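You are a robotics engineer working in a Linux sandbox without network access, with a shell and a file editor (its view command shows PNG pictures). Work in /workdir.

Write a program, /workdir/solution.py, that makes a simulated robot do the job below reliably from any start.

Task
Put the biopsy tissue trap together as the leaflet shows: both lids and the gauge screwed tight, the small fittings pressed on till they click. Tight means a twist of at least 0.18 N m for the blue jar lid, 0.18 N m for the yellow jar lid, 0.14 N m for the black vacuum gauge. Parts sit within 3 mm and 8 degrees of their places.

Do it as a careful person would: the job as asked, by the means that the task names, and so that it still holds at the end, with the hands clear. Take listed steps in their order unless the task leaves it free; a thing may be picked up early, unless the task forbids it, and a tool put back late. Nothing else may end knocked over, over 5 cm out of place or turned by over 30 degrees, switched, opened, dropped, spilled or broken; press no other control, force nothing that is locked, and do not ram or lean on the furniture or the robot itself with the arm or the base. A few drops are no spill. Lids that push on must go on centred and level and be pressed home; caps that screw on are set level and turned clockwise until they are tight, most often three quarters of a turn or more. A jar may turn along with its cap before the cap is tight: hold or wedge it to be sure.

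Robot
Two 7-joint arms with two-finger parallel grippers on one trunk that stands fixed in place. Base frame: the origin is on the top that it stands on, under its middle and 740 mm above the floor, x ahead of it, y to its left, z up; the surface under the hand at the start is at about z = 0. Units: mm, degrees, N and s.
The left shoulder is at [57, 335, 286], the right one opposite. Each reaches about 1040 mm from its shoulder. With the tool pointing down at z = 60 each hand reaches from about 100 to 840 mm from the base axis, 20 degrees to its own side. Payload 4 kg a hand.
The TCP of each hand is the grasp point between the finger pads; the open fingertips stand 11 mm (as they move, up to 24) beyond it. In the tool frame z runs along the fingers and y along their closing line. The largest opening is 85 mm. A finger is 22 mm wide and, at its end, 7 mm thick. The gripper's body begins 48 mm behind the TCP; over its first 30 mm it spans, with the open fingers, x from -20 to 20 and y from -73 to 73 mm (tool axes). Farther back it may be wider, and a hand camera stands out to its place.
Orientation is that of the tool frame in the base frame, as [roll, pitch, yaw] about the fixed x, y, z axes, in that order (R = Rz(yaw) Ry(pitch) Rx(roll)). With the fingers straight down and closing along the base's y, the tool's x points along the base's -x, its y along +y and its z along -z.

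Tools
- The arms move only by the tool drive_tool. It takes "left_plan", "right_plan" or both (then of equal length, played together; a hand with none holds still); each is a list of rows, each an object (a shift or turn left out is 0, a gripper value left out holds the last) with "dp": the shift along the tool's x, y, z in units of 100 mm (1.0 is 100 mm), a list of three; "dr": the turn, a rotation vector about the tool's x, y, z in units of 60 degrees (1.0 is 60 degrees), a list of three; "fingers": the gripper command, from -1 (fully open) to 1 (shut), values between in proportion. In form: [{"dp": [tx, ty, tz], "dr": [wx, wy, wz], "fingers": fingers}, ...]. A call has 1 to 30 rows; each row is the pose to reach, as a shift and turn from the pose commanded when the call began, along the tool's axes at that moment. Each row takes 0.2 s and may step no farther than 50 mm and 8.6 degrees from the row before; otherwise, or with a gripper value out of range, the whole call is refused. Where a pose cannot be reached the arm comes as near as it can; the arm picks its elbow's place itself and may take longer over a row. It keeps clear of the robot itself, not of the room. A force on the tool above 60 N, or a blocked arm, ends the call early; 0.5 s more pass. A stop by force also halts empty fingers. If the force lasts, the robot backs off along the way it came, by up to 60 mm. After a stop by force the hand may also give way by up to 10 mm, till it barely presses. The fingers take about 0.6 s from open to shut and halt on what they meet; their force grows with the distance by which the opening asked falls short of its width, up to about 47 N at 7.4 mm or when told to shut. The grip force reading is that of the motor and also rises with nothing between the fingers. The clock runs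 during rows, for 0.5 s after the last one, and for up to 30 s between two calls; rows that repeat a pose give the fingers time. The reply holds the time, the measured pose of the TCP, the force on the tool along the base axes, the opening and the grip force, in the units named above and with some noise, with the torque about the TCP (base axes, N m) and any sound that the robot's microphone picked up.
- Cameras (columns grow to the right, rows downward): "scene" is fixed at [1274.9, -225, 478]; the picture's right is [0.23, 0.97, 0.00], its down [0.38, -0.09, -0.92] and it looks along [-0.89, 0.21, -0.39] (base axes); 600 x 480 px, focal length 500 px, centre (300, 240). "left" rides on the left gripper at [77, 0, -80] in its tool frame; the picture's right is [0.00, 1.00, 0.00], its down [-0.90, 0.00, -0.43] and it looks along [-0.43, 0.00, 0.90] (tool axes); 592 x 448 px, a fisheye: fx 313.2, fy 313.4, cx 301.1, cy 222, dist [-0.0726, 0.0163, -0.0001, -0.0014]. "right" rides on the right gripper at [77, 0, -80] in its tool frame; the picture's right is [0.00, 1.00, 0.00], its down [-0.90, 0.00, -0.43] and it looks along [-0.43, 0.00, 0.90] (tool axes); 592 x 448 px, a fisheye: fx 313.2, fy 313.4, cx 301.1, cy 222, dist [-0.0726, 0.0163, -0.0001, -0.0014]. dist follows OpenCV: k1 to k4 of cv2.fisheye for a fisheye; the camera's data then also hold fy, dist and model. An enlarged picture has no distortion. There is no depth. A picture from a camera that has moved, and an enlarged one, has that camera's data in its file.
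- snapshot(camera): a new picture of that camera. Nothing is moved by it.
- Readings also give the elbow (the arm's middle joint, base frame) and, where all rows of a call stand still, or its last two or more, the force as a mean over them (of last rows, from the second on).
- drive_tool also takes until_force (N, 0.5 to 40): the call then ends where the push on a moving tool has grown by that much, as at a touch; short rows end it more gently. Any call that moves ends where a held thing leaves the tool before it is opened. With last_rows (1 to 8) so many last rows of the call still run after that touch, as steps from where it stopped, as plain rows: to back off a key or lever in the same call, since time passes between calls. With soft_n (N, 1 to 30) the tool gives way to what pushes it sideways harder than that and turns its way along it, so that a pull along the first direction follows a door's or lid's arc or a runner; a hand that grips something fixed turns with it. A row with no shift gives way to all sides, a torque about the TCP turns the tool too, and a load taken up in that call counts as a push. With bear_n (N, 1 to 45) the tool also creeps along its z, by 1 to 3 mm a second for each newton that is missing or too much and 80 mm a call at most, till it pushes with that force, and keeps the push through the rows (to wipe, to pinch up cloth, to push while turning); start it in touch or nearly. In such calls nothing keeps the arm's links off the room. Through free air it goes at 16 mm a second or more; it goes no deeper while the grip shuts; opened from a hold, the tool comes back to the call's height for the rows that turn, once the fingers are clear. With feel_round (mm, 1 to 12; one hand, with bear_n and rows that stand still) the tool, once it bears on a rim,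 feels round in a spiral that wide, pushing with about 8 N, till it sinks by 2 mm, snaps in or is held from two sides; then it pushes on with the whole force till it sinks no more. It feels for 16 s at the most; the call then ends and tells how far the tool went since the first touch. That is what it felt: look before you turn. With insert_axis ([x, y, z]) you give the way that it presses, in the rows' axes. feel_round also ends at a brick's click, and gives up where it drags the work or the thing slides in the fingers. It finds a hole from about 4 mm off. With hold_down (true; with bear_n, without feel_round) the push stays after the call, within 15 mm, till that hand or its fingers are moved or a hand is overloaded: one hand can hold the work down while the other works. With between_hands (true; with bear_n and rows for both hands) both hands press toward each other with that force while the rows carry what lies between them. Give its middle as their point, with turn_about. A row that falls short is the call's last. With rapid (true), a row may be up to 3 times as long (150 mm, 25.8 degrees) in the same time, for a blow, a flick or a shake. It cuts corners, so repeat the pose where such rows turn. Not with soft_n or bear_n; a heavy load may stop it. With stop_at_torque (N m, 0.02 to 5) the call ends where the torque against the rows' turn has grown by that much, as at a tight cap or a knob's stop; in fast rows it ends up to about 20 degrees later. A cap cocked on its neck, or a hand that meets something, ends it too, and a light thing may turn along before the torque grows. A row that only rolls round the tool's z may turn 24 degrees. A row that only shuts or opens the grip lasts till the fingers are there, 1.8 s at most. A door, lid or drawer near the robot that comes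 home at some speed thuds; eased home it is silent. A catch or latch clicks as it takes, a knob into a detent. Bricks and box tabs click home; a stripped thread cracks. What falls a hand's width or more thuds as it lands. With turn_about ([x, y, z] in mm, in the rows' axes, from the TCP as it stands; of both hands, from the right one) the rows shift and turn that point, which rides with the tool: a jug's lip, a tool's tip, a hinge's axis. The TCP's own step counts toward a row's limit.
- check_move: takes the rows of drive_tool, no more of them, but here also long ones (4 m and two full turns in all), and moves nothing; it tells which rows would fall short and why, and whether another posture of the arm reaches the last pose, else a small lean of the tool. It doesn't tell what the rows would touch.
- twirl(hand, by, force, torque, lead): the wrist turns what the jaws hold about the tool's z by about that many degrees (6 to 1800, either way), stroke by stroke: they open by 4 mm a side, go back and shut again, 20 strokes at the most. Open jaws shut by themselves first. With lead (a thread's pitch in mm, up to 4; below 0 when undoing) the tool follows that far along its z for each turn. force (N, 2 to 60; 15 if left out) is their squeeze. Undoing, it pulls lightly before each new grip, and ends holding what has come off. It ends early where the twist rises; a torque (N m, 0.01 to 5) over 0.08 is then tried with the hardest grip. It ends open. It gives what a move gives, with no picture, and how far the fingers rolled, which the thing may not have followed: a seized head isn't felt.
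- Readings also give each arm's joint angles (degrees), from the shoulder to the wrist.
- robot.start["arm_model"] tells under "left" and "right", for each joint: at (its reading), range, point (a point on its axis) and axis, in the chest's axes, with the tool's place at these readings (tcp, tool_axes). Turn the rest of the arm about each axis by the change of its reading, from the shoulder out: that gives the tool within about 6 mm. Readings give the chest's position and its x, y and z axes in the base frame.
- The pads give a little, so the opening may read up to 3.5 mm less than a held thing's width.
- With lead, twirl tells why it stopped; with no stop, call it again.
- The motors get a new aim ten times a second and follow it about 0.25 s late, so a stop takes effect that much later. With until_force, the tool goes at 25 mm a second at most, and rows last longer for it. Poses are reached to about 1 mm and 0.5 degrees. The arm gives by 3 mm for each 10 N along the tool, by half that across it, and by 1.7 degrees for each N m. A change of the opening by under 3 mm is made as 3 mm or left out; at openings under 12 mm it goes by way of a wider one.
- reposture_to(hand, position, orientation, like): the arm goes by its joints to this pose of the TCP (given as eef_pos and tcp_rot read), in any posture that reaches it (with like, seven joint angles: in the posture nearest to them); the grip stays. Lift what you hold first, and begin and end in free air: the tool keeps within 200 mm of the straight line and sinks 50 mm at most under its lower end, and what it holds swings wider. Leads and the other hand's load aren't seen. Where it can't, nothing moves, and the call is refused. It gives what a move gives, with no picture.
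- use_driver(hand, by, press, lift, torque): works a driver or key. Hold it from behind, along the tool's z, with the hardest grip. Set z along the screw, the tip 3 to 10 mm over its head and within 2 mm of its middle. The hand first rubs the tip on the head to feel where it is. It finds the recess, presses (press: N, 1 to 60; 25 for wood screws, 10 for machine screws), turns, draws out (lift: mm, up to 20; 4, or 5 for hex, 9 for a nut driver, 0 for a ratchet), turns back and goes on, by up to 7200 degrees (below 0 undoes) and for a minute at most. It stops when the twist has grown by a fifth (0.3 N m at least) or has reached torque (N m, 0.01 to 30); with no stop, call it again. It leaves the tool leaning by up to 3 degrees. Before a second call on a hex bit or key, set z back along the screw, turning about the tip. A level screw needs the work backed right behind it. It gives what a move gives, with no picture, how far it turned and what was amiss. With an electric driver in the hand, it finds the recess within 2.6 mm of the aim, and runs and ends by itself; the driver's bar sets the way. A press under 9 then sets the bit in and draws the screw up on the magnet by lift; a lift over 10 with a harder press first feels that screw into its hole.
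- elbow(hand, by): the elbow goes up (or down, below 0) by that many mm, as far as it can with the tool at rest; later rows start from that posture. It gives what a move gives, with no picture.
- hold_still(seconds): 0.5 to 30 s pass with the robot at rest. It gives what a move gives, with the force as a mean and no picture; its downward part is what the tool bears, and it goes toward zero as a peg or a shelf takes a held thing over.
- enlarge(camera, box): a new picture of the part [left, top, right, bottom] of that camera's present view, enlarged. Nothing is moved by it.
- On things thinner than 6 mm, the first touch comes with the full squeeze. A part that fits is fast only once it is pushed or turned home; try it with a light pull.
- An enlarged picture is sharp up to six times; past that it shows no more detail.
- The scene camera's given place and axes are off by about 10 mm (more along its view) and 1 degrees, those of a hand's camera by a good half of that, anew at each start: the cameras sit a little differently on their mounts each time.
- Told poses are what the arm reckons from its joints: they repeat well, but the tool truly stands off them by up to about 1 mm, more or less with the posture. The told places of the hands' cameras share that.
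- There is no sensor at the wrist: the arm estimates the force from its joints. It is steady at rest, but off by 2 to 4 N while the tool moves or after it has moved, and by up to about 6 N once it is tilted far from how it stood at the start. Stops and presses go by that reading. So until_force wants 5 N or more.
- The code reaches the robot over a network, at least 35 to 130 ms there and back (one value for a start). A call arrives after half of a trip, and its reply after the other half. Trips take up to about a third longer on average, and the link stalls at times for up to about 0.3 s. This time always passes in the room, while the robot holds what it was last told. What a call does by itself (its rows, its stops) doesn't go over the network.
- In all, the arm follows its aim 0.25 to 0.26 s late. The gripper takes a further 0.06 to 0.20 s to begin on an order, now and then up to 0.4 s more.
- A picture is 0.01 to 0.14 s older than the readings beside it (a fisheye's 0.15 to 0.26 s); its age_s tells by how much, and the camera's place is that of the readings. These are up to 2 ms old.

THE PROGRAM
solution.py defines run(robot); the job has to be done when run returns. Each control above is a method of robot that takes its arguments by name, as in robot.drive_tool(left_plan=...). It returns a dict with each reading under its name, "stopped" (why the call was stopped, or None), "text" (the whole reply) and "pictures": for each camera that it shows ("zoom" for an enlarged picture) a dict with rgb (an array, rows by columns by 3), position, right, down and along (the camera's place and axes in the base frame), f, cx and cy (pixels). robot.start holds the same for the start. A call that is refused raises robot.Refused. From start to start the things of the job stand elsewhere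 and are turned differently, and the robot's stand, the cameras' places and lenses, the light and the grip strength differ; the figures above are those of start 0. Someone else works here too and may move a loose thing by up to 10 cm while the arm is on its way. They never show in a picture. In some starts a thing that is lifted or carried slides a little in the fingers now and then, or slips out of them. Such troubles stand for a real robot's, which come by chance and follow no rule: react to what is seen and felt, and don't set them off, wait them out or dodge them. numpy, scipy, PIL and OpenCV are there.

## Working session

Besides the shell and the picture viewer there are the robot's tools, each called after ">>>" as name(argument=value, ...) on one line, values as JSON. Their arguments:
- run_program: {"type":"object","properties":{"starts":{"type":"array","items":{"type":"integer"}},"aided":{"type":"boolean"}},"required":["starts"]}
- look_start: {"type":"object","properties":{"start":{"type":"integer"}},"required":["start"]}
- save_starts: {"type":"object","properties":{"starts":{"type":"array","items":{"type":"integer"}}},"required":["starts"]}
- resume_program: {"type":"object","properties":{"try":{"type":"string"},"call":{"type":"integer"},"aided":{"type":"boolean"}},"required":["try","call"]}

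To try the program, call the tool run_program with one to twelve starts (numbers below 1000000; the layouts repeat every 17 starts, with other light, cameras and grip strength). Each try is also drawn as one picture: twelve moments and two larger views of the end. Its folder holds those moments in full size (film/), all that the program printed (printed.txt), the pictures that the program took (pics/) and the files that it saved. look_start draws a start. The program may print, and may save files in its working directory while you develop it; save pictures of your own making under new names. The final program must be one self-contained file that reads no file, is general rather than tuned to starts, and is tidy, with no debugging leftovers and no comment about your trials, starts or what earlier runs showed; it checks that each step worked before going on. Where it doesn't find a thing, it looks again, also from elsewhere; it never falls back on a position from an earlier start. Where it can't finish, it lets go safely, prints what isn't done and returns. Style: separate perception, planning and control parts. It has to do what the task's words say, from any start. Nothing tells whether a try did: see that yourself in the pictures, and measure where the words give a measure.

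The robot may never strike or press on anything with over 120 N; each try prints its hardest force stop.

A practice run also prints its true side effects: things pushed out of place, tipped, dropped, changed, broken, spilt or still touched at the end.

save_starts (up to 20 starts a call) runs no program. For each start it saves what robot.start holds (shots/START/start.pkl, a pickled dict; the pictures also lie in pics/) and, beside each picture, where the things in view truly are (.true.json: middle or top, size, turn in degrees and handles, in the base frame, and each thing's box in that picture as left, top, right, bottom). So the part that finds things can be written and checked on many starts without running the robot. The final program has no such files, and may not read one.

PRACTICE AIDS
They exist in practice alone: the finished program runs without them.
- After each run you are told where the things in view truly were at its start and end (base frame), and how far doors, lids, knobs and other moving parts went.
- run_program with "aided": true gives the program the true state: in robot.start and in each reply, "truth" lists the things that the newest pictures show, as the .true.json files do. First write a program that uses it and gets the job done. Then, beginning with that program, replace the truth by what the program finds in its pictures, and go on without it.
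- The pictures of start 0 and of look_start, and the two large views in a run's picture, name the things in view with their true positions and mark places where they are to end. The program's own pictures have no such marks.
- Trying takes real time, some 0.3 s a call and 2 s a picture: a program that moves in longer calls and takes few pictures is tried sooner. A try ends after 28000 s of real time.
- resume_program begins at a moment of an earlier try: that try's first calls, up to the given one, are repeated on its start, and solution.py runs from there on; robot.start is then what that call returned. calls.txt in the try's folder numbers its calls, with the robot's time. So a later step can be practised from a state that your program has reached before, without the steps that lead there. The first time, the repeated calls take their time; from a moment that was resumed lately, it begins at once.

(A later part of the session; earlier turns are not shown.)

```bash
cd /workdir; cat src/f_job.py
```

```text
# ======================================================================================
# The job
# ======================================================================================

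ATTEMPTS = 7
TIGHT = 0.4  # N m: the twist at which a cap counts as stalled, well above what the task asks
STALLS = 5   # so many strokes in a row have to stall, since the torque is only an estimate
STATIONS = [(420, 400), (740, 200), (580, 150), (390, 150), (200, 170)]  # of the left camera
MORE_STATIONS = [(660, 330), (680, 50), (480, 260), (300, 300), (300, 60)]
# Bright colours are read first, so that the plain and the clear parts have few places left.
READING_ORDER = sorted(PARTS.values(), key=lambda part: (
    not part.colour, part.colour == "grey", part.name not in ("float cage", "vacuum gauge"),
    -part.shape.radius))


class Job:
    """Mounts the parts one after the other, with one hand at work and the other one parked."""

    def __init__(self, robot):
        self.link, self.scene = Link(robot), Scene()
        self.arms = {LEFT: Arm(self.link, "left", LEFT), RIGHT: Arm(self.link, "right", RIGHT)}
        self.arm = self.arms[LEFT]  # the one at work
        self.mark = 0               # how many sounds were heard before the latest part went on
        self.hold = None            # how the other one holds a jar, while it does
        self.holds = {}             # name of a lid: the holds on its jar that have been tried
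        self.mishaps = Counter()    # side: how often that hand has failed at the present part
        self.last_seen = {}         # name: where a part that has gone missing was last

    # ---------------------------------------------------------------- moving about

    def planner(self):
        return Planner(self.scene, load=self.arm.load, hold=self.hold)

    def travel(self, goal, opening=None):
        arm = self.arm
        widest = max(arm.opening, opening or 0)
        route = legs(self.planner().route(arm.side, arm.aim, goal, widest))
        for leg in route:
            arm.move(leg, opening=opening, within=5 if leg is route[-1] else 40)
            arm.lift_elbow()

    def park(self):
        self.travel(parked(self.arm.side))

    def use(self, side):
        if side != self.arm.side:
            self.park()
            self.arm = self.arms[side]

    def view(self, point, yaw=None, opening=None, **options):
        """Takes the working hand's camera to where it looks at a point."""
        yaw = self.arm.yaw if yaw is None else yaw
        pose = self.planner().viewpoint(self.arm.side, point, yaw, opening or self.arm.opening,
                                        **options)
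        if pose is None:
            raise Trouble(f"the {self.arm.name} hand has no view of {np.round(point)}")
        self.travel(pose, opening)

    def zoom(self, points, margin):
        return self.arm.zoom(points, margin, self.scene.screens())

    def take_stations(self):
        for arm in self.arms.values():
            arm.move([arm.aim.raised(HIGH - arm.aim.p[2])])
        for side, arm in self.arms.items():
            arm.reposture(parked(side))

    # ---------------------------------------------------------------- getting an overview

    def overview(self, stations):
        """Pictures of the whole table, by the side of the hand that took them."""
        views = {}
        for side in (self.arm.side, -self.arm.side):
            self.use(side)
            views[side] = []
            for x, y in stations:
                self.travel(station(side, x, y), OPEN)
                views[side] += self.arm.panorama(self.scene.screens())
        return views

    def survey(self):
        """Finds the stand and the leaflet, trains both cameras, and then finds all the rest."""
        scene, views = self.scene, {LEFT: [], RIGHT: []}
        for stations in (STATIONS, MORE_STATIONS):
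            for side, pictures in self.overview(stations).items():
                views[side] += pictures
                self.arms[side].camera.balance(sharp(views[side]))
            score, stand = max((find_stand(sharp(pictures)) for pictures in views.values()),
                               key=lambda result: result[0])
            if score > SURE:
                scene.stand = stand
                for side, arm in self.arms.items():
                    calibrate(arm.camera, sharp(views[side]), stand, 0.01)
                scene.read_furniture(views[LEFT] + views[RIGHT])
            if scene.leaflet:
                break
        if scene.stand is None:
            raise Trouble("the stand was not found")
        for side in (self.arm.side, -self.arm.side):
            self.use(side)
            self.train_camera(scene.screened(sharp(views[side])))
        scene.read_furniture(views[LEFT] + views[RIGHT])
        for part in READING_ORDER:
            scene.read_part(part, scene.screened(sharp(views[LEFT] + views[RIGHT])))
        if len(scene.loose) < len(PARTS):
            self.search_table(MORE_STATIONS)

    def train_camera(self, pictures):
        """Looks at the stand from several sides to learn how the camera sits on its hand."""
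        middle = self.scene.stand @ (0, 0, 15)
        ahead = bearing(middle - shoulder(self.arm.side))
        for twist, distance in ((110, 240), (55, 330), (0, 240), (-55, 330), (-110, 240)):
            self.view(middle, ahead + twist, distance=distance, slant=14, spread_by=40)
            pictures.append(self.zoom(self.scene.stand @ STAND.points, 25))
        self.scene.stand = calibrate(self.arm.camera, pictures, self.scene.stand, 20)

    def search_table(self, stations):
        """Looks all over the table for the parts whose place is not known."""
        pictures = sharp(sum(self.overview(stations).values(), []))
        for part in READING_ORDER:
            if part.name not in self.scene.loose and part.name not in self.scene.mounted:
                self.scene.read_part(part, pictures)

    def search(self, part):
        """Looks for a missing part around its last place and, failing that, all over."""
        near = self.last_seen.get(part.name)
        if near is not None:
            pictures = []
            for twist in (50, -50):
                ahead = bearing(near - shoulder(self.arm.side))
                self.view(near * [1, 1, 0], ahead + twist, OPEN, distance=370, slant=14)
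                pictures += sharp(self.arm.panorama(self.scene.screens()))
                pictures.append(self.zoom(np.array([near * [1, 1, 0]]), 90))
            self.scene.read_part(part, pictures, near)
        for stations in (STATIONS, MORE_STATIONS):
            if part.name not in self.scene.loose:
                self.search_table(stations)
        if part.name not in self.scene.loose:
            raise Trouble(f"the {part.name} was not found")

    # ---------------------------------------------------------------- fetching a part

    def missing(self, part, near):
        """Notes that a part is not where it was thought to be; gives the trouble to raise."""
        self.scene.loose.pop(part.name, None)
        self.scene.mounted.pop(part.name, None)
        self.last_seen[part.name] = near
        return Trouble(f"the {part.name} is not in its place")

    def look_at(self, part, anew):
        """Corrects a loose part's pose from where the hand is; `anew` tries all of its rests."""
        pose = self.scene.loose[part.name]
        picture = self.zoom(pose @ part.shape.points, 22)
        if not self.scene.check_part(part, picture, anew):
            raise self.missing(part, pose.p)

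    def choose_grip(self, part):
        """Plans a grip, by choice for the hand at work unless that has failed at this part."""
        costs = {side: (side != self.arm.side) + 3 * self.mishaps[side] for side in self.arms}
        grip = plan_pick(self.scene, part, costs)
        self.use(grip.side)
        return grip

    def fetch(self, part):
        """Takes a part upright into a hand; one that has toppled is stood up first."""
        for _ in range(4):
            if part.name not in self.scene.loose:
                self.search(part)
            grip = self.choose_grip(part)
            self.view(self.scene.loose[part.name] @ part.core, yaw_and_lean(grip.pose)[0],
                      grip.opening)
            self.look_at(part, anew=True)
            self.scene.check_around(self.scene.loose[part.name].p,
                                    self.arm.snapshot(self.scene.screens()))
            grip = self.choose_grip(part)
            self.take(part, grip)
            if grip.then is None:
                return
            self.put_down(grip.then)
        raise Trouble(f"the {part.name} does not stay upright")

    def take(self, part, grip):
        """Grips a loose part and lifts it a little."""
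        arm, before = self.arm, self.scene.loose[part.name]
        rise = hover_height(part, before, grip.pose)
        self.travel(backed(grip.pose, rise), grip.opening)
        self.look_at(part, anew=False)
        pose, snag = self.scene.loose[part.name], self.scene.snag(part)
        tool = grip.pose.shifted((pose @ part.core) - (before @ part.core))
        steadying = snag and plan_steadying(self.scene, snag[0], replace(grip, pose=tool))
        arm.move([backed(tool, rise)])
        if arm.feel(tool, 10, 5.0):
            raise Trouble(f"the fingers met something on their way to the {part.name}")
        arm.centre(tool, 0.8)
        arm.grip(part, grip.width)
        held = arm.pose.inverse @ pose
        if steadying:
            with self.tray_held(steadying):
                if not arm.pull(34):
                    arm.release(grip.opening)
                    raise Trouble(f"the {part.name} does not come off the tray")
        arm.part, arm.held = part, held.shifted((held @ part.core) * [0, -1, 0])
        self.last_seen[part.name] = self.scene.loose.pop(part.name).p
        arm.move([tool.raised(25)], 12)

    @contextmanager
    def swapped(self):
        """Puts the other hand to work for a while; the present one stays where it is."""
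        arm = self.arm
        self.hold = Option(arm.side, arm.pose, arm.opening, width=arm.opening)
        self.arm = self.arms[-arm.side]
        try:
            yield self.arm
        finally:
            self.arm, self.hold = arm, None

    @contextmanager
    def tray_held(self, tool):
        """Has the other hand press a tray down with its fingertips, in the pose `tool`."""
        try:
            with self.swapped() as holder:
                self.travel(backed(tool, 40), 0)
                holder.move([tool.raised(10)], 12)
                holder.feel(tool.raised(-6))
                for force in (15, 30, 45, 45):
                    holder.press(force, hold_down=True)
            yield
        finally:
            with self.swapped() as holder:
                holder.follow([backed(holder.pose, 50)], 15)
                self.park()

    def put_down(self, rest):
        """Sets the held part down in a free place, tilted as in `rest`."""
        arm, part = self.arm, self.arm.part
        option = plan_put_down(self.scene, part, arm.side, arm.held, rest)
        if option is None:
            raise Trouble(f"there is no room to put the {part.name} down")
        self.travel(option.pose.raised(30))
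        self.measure_hold(arm.zoom(arm.pose @ arm.load, 12))
        tool = option.then @ arm.held.inverse
        arm.move([tool.raised(5)], 12)
        arm.feel(tool.raised(-1.5), 6, 2.0)
        self.scene.loose[part.name] = option.then
        arm.release(option.opening)
        arm.move([backed(arm.aim, hover_height(part, option.then, tool))], 15)

    # ---------------------------------------------------------------- mounting it

    def measure_hold(self, picture):
        """Corrects the pose of the held part in the hand, and screens it off in the picture."""
        arm = self.arm
        score, pose = find_held(arm.part, arm.pose, arm.held, picture)
        if score > LIKELY:
            arm.held = arm.pose.inverse @ pose
        picture.screens.append((arm.part.shape, arm.pose @ arm.held))

    def locate_trap(self, pictures):
        """Corrects the pose of the stand; if the pictures don't show it, looks from farther off."""
        if self.scene.check_stand(pictures):
            return
        before = self.scene.stand
        self.view(before.p, distance=370, slant=14)
        found = self.scene.check_stand(self.arm.panorama(self.scene.screens()), reach=120)
        if not found or norm(self.scene.stand.p - before.p) > 4:
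            raise Trouble("the stand is not in its place")

    def mount(self, part):
        """Sets the held part onto its place and lets go of it."""
        arm = self.arm
        option = plan_seat(self.scene, part, arm.side, arm.held)
        if option is None:
            self.put_down(Pose(p=arm.pose.p))
            raise Trouble(f"the {part.name} can't be mounted from this grip")
        spin = (self.scene.stand.inverse @ option.then).R
        for groping in (2.5, 3, 4):
            self.travel(plan_lookout(self.scene, part, arm.held, option))
            mouth = self.scene.stand @ (*part.seat[:2], part.entry)
            close = self.zoom(np.vstack([arm.pose @ arm.load, mouth]), 30)
            wide = arm.snapshot(self.scene.screens())
            self.measure_hold(close)
            wide.screens.append(close.screens[-1])
            self.locate_trap([close, wide])
            seat = self.scene.seat_for(part, spin, close)
            if self.insert(part, seat, groping):
                self.scene.mounted[part.name] = self.scene.stand.inverse @ seat.raised(part.travel)
                arm.release(option.opening)
                arm.move([arm.aim.raised(hover_height(part, option.then, option.pose))], 20)
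                return
        self.put_down(Pose(p=arm.pose.p))
        raise Trouble(f"the {part.name} did not go onto its place")

    def insert(self, part, seat, groping):
        """Lowers the held part toward its seat; True if it has gone past the rim or pin.

        If it catches, the hand feels for the way in, at most `groping` to each side.
        """
        arm = self.arm

        def tool(height):
            return seat.raised(height - part.seat[2]) @ arm.held.inverse

        def height():
            return (arm.pose @ arm.held).p[2] - seat.p[2] + part.seat[2]

        self.travel(tool(part.entry + 14))
        arm.centre(tool(part.entry + 3))
        engaged = max(part.entry - 3, part.lowest + 3.5)
        arm.feel(tool(part.lowest - 1.5), 7)
        if part.joint == "screw" and part.carriers:
            arm.wiggle(7, 2)
        if height() > engaged:
            arm.feel_round(10, groping)
        if part.lowest + 2.5 < height() <= engaged:
            arm.feel(arm.aim.raised(part.lowest - height()), 12)
        if height() > min(engaged, part.lowest + 8):
            arm.move([arm.aim.raised(part.entry + 8 - height())], 10)
            return False
        return True

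    def inspect(self, part, travel=0.0):
        """Looks whether a part sits in its place, at most `travel` above it; gives its pose."""
        scene, level, askew = self.scene, self.scene.mounted[part.name], None
        for twist, slant in ((0, 6), (70, 20), (-140, 20)):
            pose = scene.stand @ level
            self.view(pose @ (0, 0, part.shape.height), self.arm.yaw + twist,
                      distance=170 + 2 * (slant - 6), slant=slant)
            close = self.zoom(pose @ part.shape.points, 35)
            self.locate_trap([close, self.arm.snapshot(scene.screens())])
            score, pose = scene.find_mounted(part, close)
            if score < LIKELY:
                continue
            foot = scene.stand.inverse @ pose.p
            miss = foot - part.seat
            if norm(miss[:2]) < 4.5 and miss[2] < travel + 4 and pose.tilt < 8:
                scene.mounted[part.name] = Pose(level.R, np.r_[foot[:2], level.p[2]])
                return scene.stand @ scene.mounted[part.name]
            askew = pose
        if askew is None:
            raise self.missing(part, scene.stand @ part.seat)
        del scene.mounted[part.name]
        scene.loose[part.name] = askew
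        raise Trouble(f"the {part.name} sits askew")

    # ---------------------------------------------------------------- fastening it

    def press_home(self, part, pose):
        """Pushes a fitting with the shut fingertips till it has clicked."""
        arm, top, mark = self.arm, pose @ (0, 0, part.shape.height), self.mark
        if self.link.clicked_since(mark):
            return
        tool = plan_push(self.scene, part, arm.side, top, arm.yaw)
        self.travel(tool.raised(25), 0)
        arm.centre(tool.raised(5), 0.6)
        if not arm.feel(tool.raised(-5), 6, 2.0):
            raise self.missing(part, top)
        for force in (12, 23, 34, 45, 45):
            if not self.link.clicked_since(mark):
                arm.press(force)
        if not self.link.clicked_since(mark):
            arm.feel(arm.aim.raised(-8), 11, 1.0)
        arm.follow([arm.aim.raised(45)], 15)
        if not self.link.clicked_since(mark):
            raise Trouble(f"the {part.name} has not clicked")

    def stroke(self, part, start, angle, push, stride, **options):
        """Grips a cap, turns it clockwise under a push, lets go and turns the hand back."""
        arm = self.arm
        arm.move([start])
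        arm.grip(part, part.width)
        arm.bear(push, 5)
        went, stopped = arm.roll(angle, stride, bear_n=push, **options)
        arm.bear(2)
        arm.release(part.width + CAP_PLAY)
        arm.roll(-went, 22)
        return went, stopped

    def screw_down(self, part, pose, bearing_down=False):
        """Turns a cap from above: a lid by its thread's length, the gauge till it is tight.

        With `bearing_down`, a lid gets a few more strokes under a push that wedges its jar.
        """
        arm, opening, whole = self.arm, part.width + CAP_PLAY, 360 * part.turns
        sunk = ((self.scene.stand @ part.seat) - pose.p) * UP
        point = pose @ (0, 0, part.tips + fingertips(part.width)) + sunk
        (first, reach), turned, stalls = plan_stroke(self.scene, part, arm.side), 0.0, 0
        if reach < 25:
            raise Trouble(f"there is no room to turn the {part.name}")

        def start():
            return tool_pose(point, first).raised(-sunk[2] * max(1 - turned / whole, 0))

        self.travel(start().raised(part.shape.height + 8), opening)
        arm.move([start()], 12)
        if bearing_down:
            for _ in range(5):
                self.stroke(part, start(), min(reach, 45), 42, 8)
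        elif part.carriers:
            while turned < whole - 5:
                turned += self.stroke(part, start(), min(reach, whole - turned), 17, 15)[0]
        while not part.carriers and stalls < (2 if turned > whole - 15 else STALLS):
            if turned > 1.6 * whole:
                raise Trouble(f"the {part.name} does not get tight")
            free = whole - 50 - turned
            angle, stride = (free, 9) if free > 20 and not stalls else (80, 3)
            went, stopped = self.stroke(part, start(), min(reach, angle), 10, stride,
                                        stop_at_torque=TIGHT)
            turned, stalls = turned + went, (stalls + 1) * (stopped and went < 12)
        arm.move([arm.aim.raised(part.shape.height + 10)], 15)
        self.scene.mounted[part.name] = self.scene.mounted[part.name].shifted(sunk)

    @contextmanager
    def jar_held(self, jar, hold):
        """Has one hand hold a jar from the side while the other one is at work."""
        self.use(hold.side)
        self.park()
        holder, way = self.arm, way_down(hold)
        holder.reposture(way[0])
        try:
            for leg in (way[1:4], way[4:] + [backed(hold.pose, 45)]):
                holder.move(leg, opening=hold.opening)
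                holder.lift_elbow()
            if holder.feel(hold.pose, 10, 5.0):
                raise Trouble(f"the fingers met something on their way to the {jar.name}")
            holder.centre(hold.pose, 0.8)
            holder.grip(jar, hold.width)
            self.arm, self.hold = self.arms[-hold.side], hold
            yield
        finally:
            self.arm, self.hold = holder, None
            holder.release(hold.opening)
            holder.follow([pose for pose in way[::-1] if pose.p[2] > holder.pose.p[2]], 25)
            holder.reposture(parked(holder.side))

    def wind(self, part, start):
        """Turns a lid by one stroke at most, till the hand on its jar feels the twist.

        Gives how far it went.
        """
        arm, holder = self.arm, self.arms[self.hold.side]
        arm.move([start])
        arm.grip(part, part.width)
        at_rest = holder.reading("moment")[2]
        for angle in np.linspace(0, WINDING, 6)[1:]:
            poses = [start.turned(turn(z=back - angle), self.hold.then.p) for back in (4, 2, 0)]
            if arm.follow(poses, stop_at_torque=3 * TIGHT):
                break
            if at_rest - holder.reading("moment")[2] > TIGHT:
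                break
        arm.release(part.width + CAP_PLAY)
        return angle

    def wind_tight(self, part):
        """Turns a lid in short strokes beside the hand that holds its jar, till it stalls."""
        arm, start = self.arm, plan_winding(self.scene, part, self.hold)
        opening, turned, stalls = part.width + CAP_PLAY, 0.0, 0
        try:
            self.travel(backed(start, 45), opening)
            if arm.feel(start, 10, 5.0):
                raise Trouble(f"the fingers met something on their way to the {part.name}")
            while stalls < 3:
                if turned > 360 * part.turns + 60:
                    raise Trouble(f"the {part.name} does not get tight")
                went = self.wind(part, start)
                turned, stalls = turned + went, (stalls + 1) * (went < WINDING / 2)
        finally:
            arm.release(opening)
            arm.follow([backed(arm.aim, 45)], 15)
            self.park()

    def screw_tight(self, part, pose):
        """Turns a lid or the gauge to the end of its thread."""
        if self.scene.mounted[part.name].p[2] > part.seat[2] + 1:
            self.screw_down(part, pose)
            pose = self.inspect(part, 2 * bool(part.carriers))
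        if part.carriers:
            tried = self.holds.setdefault(part.name, [])
            hold = plan_hold(self.scene, part, tried) if len(tried) < 3 else None
            if hold is None:
                self.screw_down(part, pose, bearing_down=True)
            else:
                tried.append(hold)
                with self.jar_held(PARTS[part.carriers[0]], hold):
                    self.wind_tight(part)
            self.inspect(part)

    # ---------------------------------------------------------------- the whole job

    def attempt(self, part):
        """Mounts a part unless it is mounted, looks at it and fastens it."""
        if part.name not in self.scene.mounted:
            if self.arm.part is None:
                self.fetch(part)
            self.mark = len(self.link.sounds)
            self.mount(part)
        if part.joint == "screw":
            self.use(max((self.arm.side, -self.arm.side),
                         key=lambda side: min(plan_stroke(self.scene, part, side)[1], 80)))
        pose = self.inspect(part, part.travel)
        if part.joint == "press":
            self.press_home(part, pose)
        if part.joint == "screw":
            self.screw_tight(part, pose)

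    def complete(self, part):
        """Sees to a part, trying again after trouble; True if that has worked."""
        self.mishaps.clear()
        for _ in range(ATTEMPTS):
            try:
                self.attempt(part)
                return True
            except Trouble as trouble:
                print(f"Trouble: {trouble}.")
                self.mishaps[self.arm.side] += 1
                self.recover(trouble)
        return False

    def recover(self, trouble):
        """Brings the working hand back into free air after trouble."""
        arm = self.arm
        if isinstance(trouble, Slipped):
            self.missing(arm.part, (arm.pose @ arm.held).p)
            arm.part = arm.held = None
        if arm.part is None and arm.reading("finger_force") > 10 and arm.opening > 3:
            arm.release(min(arm.opening + 12, OPEN))
        arm.aim = arm.pose
        try:
            if arm.pose.p[2] < 200:
                clear = backed(arm.aim, 40)
                arm.follow([clear, clear.raised(max(160 - arm.aim.p[2], 0))], 20)
            if arm.contorted and arm.part is None:
                arm.follow([arm.aim.raised(HIGH - arm.aim.p[2])])
                arm.reposture(parked(arm.side))
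        except Slipped as slip:
            self.recover(slip)

    def withdraw(self):
        """Lets go of what is still held and takes the working hand away from the trap."""
        for _ in range(3):
            try:
                if self.arm.part:
                    self.put_down(Pose(p=self.arm.pose.p))
                return self.park()
            except Trouble as trouble:
                self.recover(trouble)

    def run(self):
        """Does the job; gives the names of the parts that are left undone."""
        undone = list(PARTS)
        try:
            self.take_stations()
            self.survey()
            while undone and self.complete(PARTS[undone[0]]):
                del undone[0]
            # Nothing fastens the pipe, so it is looked at once more.
            if not undone and not self.complete(PARTS["link pipe"]):
                undone.append("link pipe")
            self.withdraw()
        except Trouble as trouble:
            print(f"Giving up: {trouble}.")
        return undone


def run(robot):
    undone = Job(robot).run()
    print(f"Not done: {', '.join(undone)}." if undone else "The trap is put together.")
```

```bash
cd /workdir; cat src/e_control.py; cat src/b_models.py
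```

```text
# ======================================================================================
# Control
# ======================================================================================

CREEP, GIVE = 0.1, 0.15  # mm that the tool moves sideways per N along it, and per N across it
YIELD = 0.3              # mm that it moves along its axis per N along it


class Slipped(Trouble):
    """The held part has left the fingers."""


class Link:
    """The connection to the robot: its latest readings and the sounds heard so far."""

    def __init__(self, robot):
        self.robot, self.readings, self.sounds = robot, dict(robot.start), []

    def call(self, tool, **arguments):
        try:
            reply = getattr(self.robot, tool)(**arguments)
        except self.robot.Refused as refusal:
            raise Trouble(f"{tool} was refused: {refusal}") from refusal
        self.readings.update(reply)
        self.sounds += [line for line in reply["text"].splitlines() if line.startswith("heard")]
        return reply

    def clicked_since(self, mark):
        return any("snap" in sound or "click" in sound for sound in self.sounds[mark:])


class Arm:
    """One arm with its gripper and its camera."""

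    def __init__(self, link, name, side):
        self.link, self.name, self.side = link, name, side
        self.camera = Camera()
        self.lens = Picture(link.robot.start["pictures"][name], Camera())
        self.lens_at = self.pose.inverse @ self.lens.told
        self.aim = self.pose  # the pose that the arm was last told to take
        self.part, self.held = None, None  # what it holds, and its pose in the tool's frame
        self.width = 0.0  # the opening at its last grip

    def reading(self, key):
        return self.link.readings[f"{self.name}_{key}"]

    @property
    def pose(self):
        angles = Rotation.from_euler("xyz", self.reading("tcp_rot"), degrees=True)
        return Pose(angles.as_matrix(), self.reading("eef_pos"))

    @property
    def opening(self):
        return float(np.clip(self.reading("opening"), 0, OPEN))

    @property
    def yaw(self):
        return yaw_and_lean(self.pose)[0]

    @property
    def load(self):
        """The points of what it holds, in the tool's frame."""
        return self.part and self.held @ self.part.shape.points

    @property
    def contorted(self):
        """Whether the wrist has got into a posture from which planned routes would not work."""
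        twist, flex = self.reading("joint angles")[4:6]
        return flex < -20 or abs(twist) > 150

    def _drive(self, rows, **options):
        """Plays rows; gives why they ended early, or None."""
        stop = self.link.call("drive_tool", **{f"{self.name}_plan": rows}, **options)["stopped"]
        if self.part and ("left the tool" in (stop or "") or self.opening < self.width - 6):
            self.aim = self.pose
            raise Slipped(f"the {self.part.name} slipped out of the fingers")
        return stop

    def _row(self, pose):
        step = self.aim.inverse @ pose
        return {"dp": (step.p / 100).tolist(), "dr": (turn_of(step.R) / 60).tolist()}

    def follow(self, poses, stride=40.0, opening=None, **options):
        """Moves through poses in rows at most a stride long; gives why it stopped, or None."""
        dense = []
        for start, end in zip([self.aim] + poses, poses):
            change = turn_of(start.R.T @ end.R)
            count = int(np.ceil(max(norm(end.p - start.p) / stride, norm(change) / 7.5, 1e-9)))
            dense += [Pose(start.R @ turn(*share * change), start.p + share * (end.p - start.p))
                      for share in np.arange(1, count + 1) / count]
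        for first in range(0, len(dense), 30):
            chunk = dense[first:first + 30]
            rows = [self._row(pose) for pose in chunk]
            if opening is not None:
                rows[0]["fingers"] = 1 - 2 * opening / OPEN
            stop, reached = self._drive(rows, **options), self.pose
            miss, twist = reached.p - chunk[-1].p, turn_of(reached.R @ chunk[-1].R.T)
            # The aim is not reported; while the arm runs free it is pulled toward the readings.
            self.aim = reached if stop or norm(miss) > 3 else Pose(
                turn(*0.35 * twist) @ chunk[-1].R, chunk[-1].p + 0.35 * miss)
            if stop:
                return stop
        return None

    def move(self, poses, stride=40.0, opening=None, within=5.0):
        """Moves through free air and comes to rest, at most `within` from the last pose."""
        stop = self.follow(poses + poses[-1:], stride, opening)
        if not stop and 3 < norm(self.pose.p - poses[-1].p) < 12:
            stop = self.follow(poses[-1:] * 2)
        if stop:
            raise Trouble(f"the {self.name} hand was stopped on its way: {stop}")
        if norm(self.pose.p - poses[-1].p) > within:
            raise Trouble(f"the {self.name} hand fell short of its goal")

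    def centre(self, pose, within=0.35):
        """Comes down onto a pose, again if need be, till the hand is right over it."""
        for _ in range(4):
            self.move([pose])
            if norm((self.pose.p - pose.p)[:2]) < within:
                return
            self.move([pose.raised(3)])
        self.move([pose])

    def feel(self, pose, force=6.0, stride=3.0):
        """Moves slowly toward a pose; True if it meets something first."""
        stop = self.follow([pose], stride, until_force=force)
        return stop is not None or norm(self.pose.p - pose.p) > 3

    def set_fingers(self, opening):
        self._drive([{"fingers": 1 - 2 * float(opening) / OPEN}] * 2)

    def grip(self, part, width):
        self.set_fingers(0)
        self.width = self.opening
        if not width - 4 < self.opening < width + 2.5:
            raise Trouble(f"the fingers shut to {self.opening:.0f} mm on the {part.name}")

    def pull(self, force):
        """Pulls up steadily on what it has gripped; True if that comes loose in time."""
        start = self.pose.p[2]
        for _ in range(30):
            load = -self.reading("ft_force")[2]
            if load < force / 4 and self.pose.p[2] > start + 10:
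                self.aim = self.pose
                return True
            rise = np.clip(YIELD * (force - load), -2, 4)
            self._drive([{"dp": (self.pose.R.T @ UP * rise / 100).tolist()}] * 20)
        return False

    def release(self, opening):
        self.part = self.held = None
        self.set_fingers(opening)

    def bear(self, force, rows=4, shift=(0, 0, 0), **options):
        """Pushes along the tool with a force, and moves aside by `shift` meanwhile."""
        row = {"dp": (self.pose.R.T @ shift / 100).tolist()}
        self._drive([row] * rows, bear_n=force, **options)
        self.aim = self.pose

    def press(self, force, **options):
        """Raises a downward push to a force and keeps it straight."""
        # Pushing makes the arm creep away from its shoulder, so it is drawn back by as much.
        inward = unit((shoulder(self.side) - self.pose.p) * [1, 1, 0])
        load = np.array(self.reading("ft_force"))
        shift = CREEP * (force - load[2]) * inward + GIVE * load * [1, 1, 0]
        self.bear(force, shift=shift, **options)

    def feel_round(self, force, radius):
        """Pushes straight down and feels round for the hole or the pin under the held part."""
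        self._drive([{}] * 3, bear_n=force, feel_round=radius,
                    insert_axis=(self.pose.R.T @ -UP).tolist())
        self.bear(2)

    def wiggle(self, force, radius):
        """Pushes along the tool while it goes round a small circle, so that a cap drops home."""
        shifts = [self.pose.R.T @ heading(angle) * radius for angle in range(0, 541, 45)]
        self._drive([{"dp": (shift / 100).tolist()} for shift in shifts] + [{}] * 2, bear_n=force)
        self.aim = self.pose

    def roll(self, angle, stride, **options):
        """Turns the tool about its axis; gives how far it went and whether it was stopped."""
        before, count = self.reading("joint angles")[6], int(np.ceil(abs(angle) / stride))
        rows = [{"dr": [0, 0, float(angle * k / count / 60)]} for k in range(1, count + 1)]
        start = self.pose
        stop = self._drive(rows, **options)
        self.aim = self.pose
        went = turn_of(start.R.T @ self.pose.R)[2]
        guess = np.sign(angle) * abs(self.reading("joint angles")[6] - before)
        return guess + wrap(went - guess), stop is not None

    def lift_elbow(self):
        """Brings the elbow back up if it has sunk."""
        if self.reading("elbow")[2] < posture(self.side, self.pose)[1][2] - 25:
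            self.link.call("elbow", hand=self.name, by=400)

    def reposture(self, pose):
        angles = Rotation.from_matrix(pose.R).as_euler("xyz", degrees=True)
        self.link.call("reposture_to", hand=self.name, position=pose.p.tolist(),
                       orientation=angles.tolist(), like=posture(self.side, pose)[0].tolist())
        self.aim = self.pose

    def _picture(self, data, screens):
        own = [(block, self.pose) for block in finger_blocks(self.opening)]
        return Picture(data, self.camera, own + list(screens))

    def snapshot(self, screens=()):
        data = self.link.call("snapshot", camera=self.name)["pictures"][self.name]
        return self._picture(data, screens)

    def enlarge(self, box, screens=()):
        box = [float(edge) for edge in box]
        data = self.link.call("enlarge", camera=self.name, box=box)["pictures"]["zoom"]
        return self._picture(data, screens)

    def panorama(self, screens=()):
        """A picture, and the two halves of its free part enlarged."""
        halves = [self.enlarge([left, 30, left + 230, 260], screens) for left in (70, 300)]
        return [self.snapshot(screens)] + halves

    def zoom(self, points, margin, screens=()):
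        """An enlarged picture of some points and a margin around them."""
        local = (self.pose @ self.lens_at @ self.camera.mount).inverse @ points
        pixels, size = self.lens.pixels(local), np.array(self.lens.rgb.shape[1::-1])
        half = np.ptp(pixels, axis=0).max() / 2 + margin * self.lens.focal[0] / norm(local).mean()
        half = np.clip(half, 40, 0.4 * size.min())
        middle = np.clip((pixels.min(0) + pixels.max(0)) / 2, half, size - half)
        return self.enlarge(np.r_[middle - half, middle + half], screens)


# ======================================================================================
# Models of the things
# ======================================================================================

TRAY_HALF = np.array([110.0, 140.0])
TRAY_FLOOR, TRAY_RIM = 4.0, 12.0
STUD_Y, STUD_TOP, BAR_TOP = -46.0, 31.0, 22.0
BLUE_X, YELLOW_X, RING_Y = -42.0, 42.0, 30.0
BARB_X, GAUGE_X, KNOB_X, SILENCER_X = -78.0, -30.0, 30.0, 76.0
PLATE, BAR = Block((-100, 100), (-66, 66), (0, 6)), Block((-94, 94), (-59.3, -32.8), (6, BAR_TOP))


def socket(radius, colour):
    """The start of a profile: the underside of a fitting, with its bore."""
    return [(0, 9), (4.2, 9), (4.2, 0, colour), (radius, 0, colour)]


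def spigot(foot, top, colour, radius=4.0):
    """The end of a profile: a pin with a bevelled tip."""
    return [(radius, foot, colour), (radius, top - 1, colour), (radius - 1, top, colour), (0, top)]


def jar_shape(radius, height):
    wall = [(0, 0), (radius, 0), (radius, height), (radius - 3.3, height)]
    stripes = [Lathe([(radius, z)], clear=True) for z in (21.7, 29.7, 39.0)]
    return Shape(Lathe(wall, clear=True), *stripes, grain=3.0)


def cup_shape(radius, inside, height, colour):
    return Shape(Lathe([(0, 0, colour), (radius, 0), (radius, height - 8, colour),
                        (radius, height, colour), (inside, height, colour),
                        (inside, height - 15), (inside, 3), (0, 3)], smooth=(2, 5)), grain=3.0)


def lid_shape(radius, colour):
    return Shape(Lathe([(0, 18), (radius - 3, 18), (radius - 3, 0, colour), (radius, 0, colour),
                        (radius, 20.5, colour), (radius - 1.5, 22, colour)]
                       + spigot(22, 31, colour)))


def pipe_shape():
    def tube(start, end):
        along = np.subtract(end, start).astype(float)
        lean = turn(x=-np.degrees(np.arctan2(along[1], along[2])))
        return Lathe([(0, 0), (6, 0, "grey"), (6, norm(along)), (0, norm(along))],
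                     Pose(lean, start), smooth=(1, 2))

    solids = [tube((0, -35, 34), (0, 35, 34))]
    for side in (-1, 1):
        solids += [Lathe(socket(8.5, "grey") + [(8.5, 16, "grey"), (6, 16), (0, 16)],
                         Pose(p=(0, 42 * side, 0))),
                   tube((0, 42 * side, 16), (0, 42 * side, 28)),
                   tube((0, 41 * side, 29), (0, 37 * side, 33))]
    return Shape(*solids)


def stand_shape(colours):
    solids = [PLATE, BAR]
    for x, outside, colour in zip((BLUE_X, YELLOW_X), (29.95, 24.9), colours):
        inside = outside - 4.38
        solids.append(Lathe([(inside, 6), (outside, 6, colour), (outside, 22, colour),
                             (inside + 1.5, 22, colour), (inside, 20.5, colour), (inside, 6)],
                            Pose(p=(x, RING_Y, 0)), smooth=(5,)))
    for x, radius in ((BARB_X, 4), (GAUGE_X, 3), (KNOB_X, 4), (SILENCER_X, 4)):
        solids.append(Lathe(spigot(BAR_TOP, STUD_TOP, None, radius), Pose(p=(x, STUD_Y, 0))))
    return Shape(*solids, grain=3.0)


EMPTY_STAND = stand_shape(("blue", "yellow"))
STAND = stand_shape((None, None))  # the jars hide the colours of its rings
TRAY = Shape(*[Block((side * 107, side * 110), (-128, 128), (3, TRAY_RIM)) for side in (-1, 1)],
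             *[Block((-98, 98), (side * 137, side * 140), (3, TRAY_RIM)) for side in (-1, 1)],
             *[Block((-9, 9), (0, 3), (3, TRAY_RIM),
                     pose=Pose(turn(z=-45 * a * b), (103 * a, 133 * b, 0)))
               for a in (-1, 1) for b in (-1, 1)], grain=4.0)
SHOULDER = np.array([60.0, 330.0, 285.8])
# The robot's own mast and the two columns that carry its arms.
TRUNK = Shape(Lathe([(47, 0), (47, 47), (40, 50), (32, 84)]),
              Block((-95, 66), (-25, 25), (84, 105)), Block((-60, 14), (-13, 13), (105, 500)),
              *[Lathe([(47, 0), (47, 330), (0, 330)], Pose(p=SHOULDER * [1, side, 0]))
                for side in (-1, 1)], grain=6.0)
TRUNK_SCREENS = [Block((-95, 66), (-40, 40), (0, 105)), Block((-60, 14), (-13, 13), (105, 500)),
                 Block((13, 107), (283, 377), (0, 400)), Block((13, 107), (-283, -377), (0, 400))]
LEAFLET = Shape(Block((-210, 210), (-96, 96), (0, 3)),
                Block((-210, 210), (0, 4), (0, 300), "grey", Pose(turn(x=-30), (0, -96, 5))),
                grain=6.0)


@dataclass(eq=False)
class Part:
    """A part of the trap and how it is mounted."""

    name: str
    shape: Shape
    colour: str          # what to look for first; "" for glass and mirror metal
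    seat: tuple          # its foot on the finished trap, in the stand's frame
    joint: str           # "drop", "screw" or "press"
    entry: float         # the height of the rim or pin that its foot has to pass
    width: float         # between the fingers
    tips: float          # how far over its foot the fingertips hold it
    waist: float         # where along its axis it is held while it lies
    carriers: tuple = () # the parts that it sits in or on, if not the stand itself
    round: bool = True   # whether it looks the same from all sides
    travel: float = 0.0  # how far it sinks as it is screwed or pressed home
    turns: float = 0.0   # the turns of its thread

    @cached_property
    def lowest(self):
        """The height of its foot where the fingers let go of it."""
        if self.joint == "drop":
            return max(self.seat[2], self.entry + 1.5 - self.tips)
        return self.seat[2] + self.travel

    @cached_property
    def core(self):
        """A point within the part."""
        return np.array([0, 0, self.shape.height / 2 if self.round else self.waist])

    @cached_property
    def rests(self):
        """The poses in which it can rest on a level top at height 0, its core over the origin."""
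        tilts = [0.0, 90.0]
        if self.round:
            profile = self.shape.solids[0].profile
            section = np.vstack([profile, profile * [-1, 1]])
            hull = ConvexHull(section)
            tilts = []
            for ends, (across, along, _) in zip(section[hull.simplices], hull.equations):
                span = np.sort((ends - self.core[1:]) @ [-along, across])
                if across > -1e-6 and span[1] - span[0] > 7 and span[0] < 3 and span[1] > -6:
                    tilts.append(np.degrees(np.arctan2(abs(across), -along)))
        poses = [Pose(turn(y=tilt)) @ Pose(p=-self.core) for tilt in sorted(tilts)]
        return [pose.raised(-(pose @ self.shape.points)[:, 2].min()) for pose in poses]


BLUE, YELLOW = (BLUE_X, RING_Y), (YELLOW_X, RING_Y)
PARTS = {part.name: part for part in (
    Part("collecting jar", jar_shape(25, 70), "", (*BLUE, 6), "drop", 22, 50, 44, 45),
    Part("overflow jar", jar_shape(20, 56), "", (*YELLOW, 6), "drop", 22, 40, 32, 35),
    Part("tissue basket", cup_shape(21.1, 18.6, 75, "green"), "green", (*BLUE, 10), "drop",
         76, 42, 62, 50, ("collecting jar",)),
    Part("float cage", cup_shape(16.17, 13.3, 61, "grey"), "grey", (*YELLOW, 10), "drop",
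         62, 32, 48, 40, ("overflow jar",)),
    Part("float", Shape(Lathe([(0, 0, "orange"), (10, 0, "orange"), (12, 2, "orange"),
                               (12, 25, "orange"), (9, 28, "orange"), (0, 28)])),
         "orange", (*YELLOW, 14), "drop", 71, 24, 17, 16, ("float cage",)),
    Part("blue lid", lid_shape(28.28, "blue"), "blue", (*BLUE, 67.7), "screw",
         76, 56, 6, 13, ("collecting jar",), travel=6.3, turns=1.5),
    Part("yellow lid", lid_shape(23.27, "yellow"), "yellow", (*YELLOW, 53.7), "screw",
         62, 46, 6, 13, ("overflow jar",), travel=6.3, turns=1.5),
    Part("check valve", Shape(Lathe(socket(9, "purple") + [(9, 21.2, "purple"), (8.2, 22, "purple")]
                                    + spigot(22, 33, "purple")), grain=2.0),
         "purple", (*BLUE, 90), "press", 99, 18, 7, 12, ("blue lid",), travel=1.0),
    Part("air filter", Shape(Lathe(socket(9, "grey") + [
        (9, 14, "grey"), (16, 14, "grey"), (18, 16), (18, 18, "green"), (18, 22), (18, 24, "grey"),
        (16, 26, "grey"), (9, 26, "grey"), (9, 36, "grey")] + spigot(36, 47, "grey"))),
         "grey", (*YELLOW, 76), "press", 85, 36, 12, 20, ("yellow lid",), travel=1.0),
    Part("link pipe", pipe_shape(), "grey", (0, RING_Y, 112), "drop",
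         123, 12, 26, 34, ("check valve", "air filter"), round=False),
    Part("vacuum gauge", Shape(Lathe(socket(10, None) + [
        (10, 13), (19, 13, "black"), (19, 24.6), (17.2, 26, "grey"), (0, 26)])),
         "grey", (GAUGE_X, STUD_Y, BAR_TOP), "screw", STUD_TOP, 38, 11, 19, travel=3.0, turns=3.0),
    Part("hose barb", Shape(Lathe(socket(9, None) + [
        (9, 13), (8.2, 14), (3.8, 14), (3.8, 22.5), (5.6, 22.5), (3.8, 32), (0, 32)]), grain=2.0),
         "", (BARB_X, STUD_Y, BAR_TOP), "press", STUD_TOP, 18, 3, 9, travel=1.0),
    Part("regulator knob", Shape(Lathe(socket(13.18, "red") + [
        (13.18, 17, "red"), (12.18, 18, "red"), (0, 18)])),
         "red", (KNOB_X, STUD_Y, BAR_TOP), "press", STUD_TOP, 26, 5, 10, travel=1.0),
    Part("silencer", Shape(Lathe(socket(9, "brass") + [
        (9, 12), (7.6, 12, "brass"), (7.5, 26, "brass"), (5.5, 28, "brass"), (0, 28)]), grain=2.0),
         "brass", (SILENCER_X, STUD_Y, BAR_TOP), "press", STUD_TOP, 18, 3, 11, travel=1.0),
)}
```

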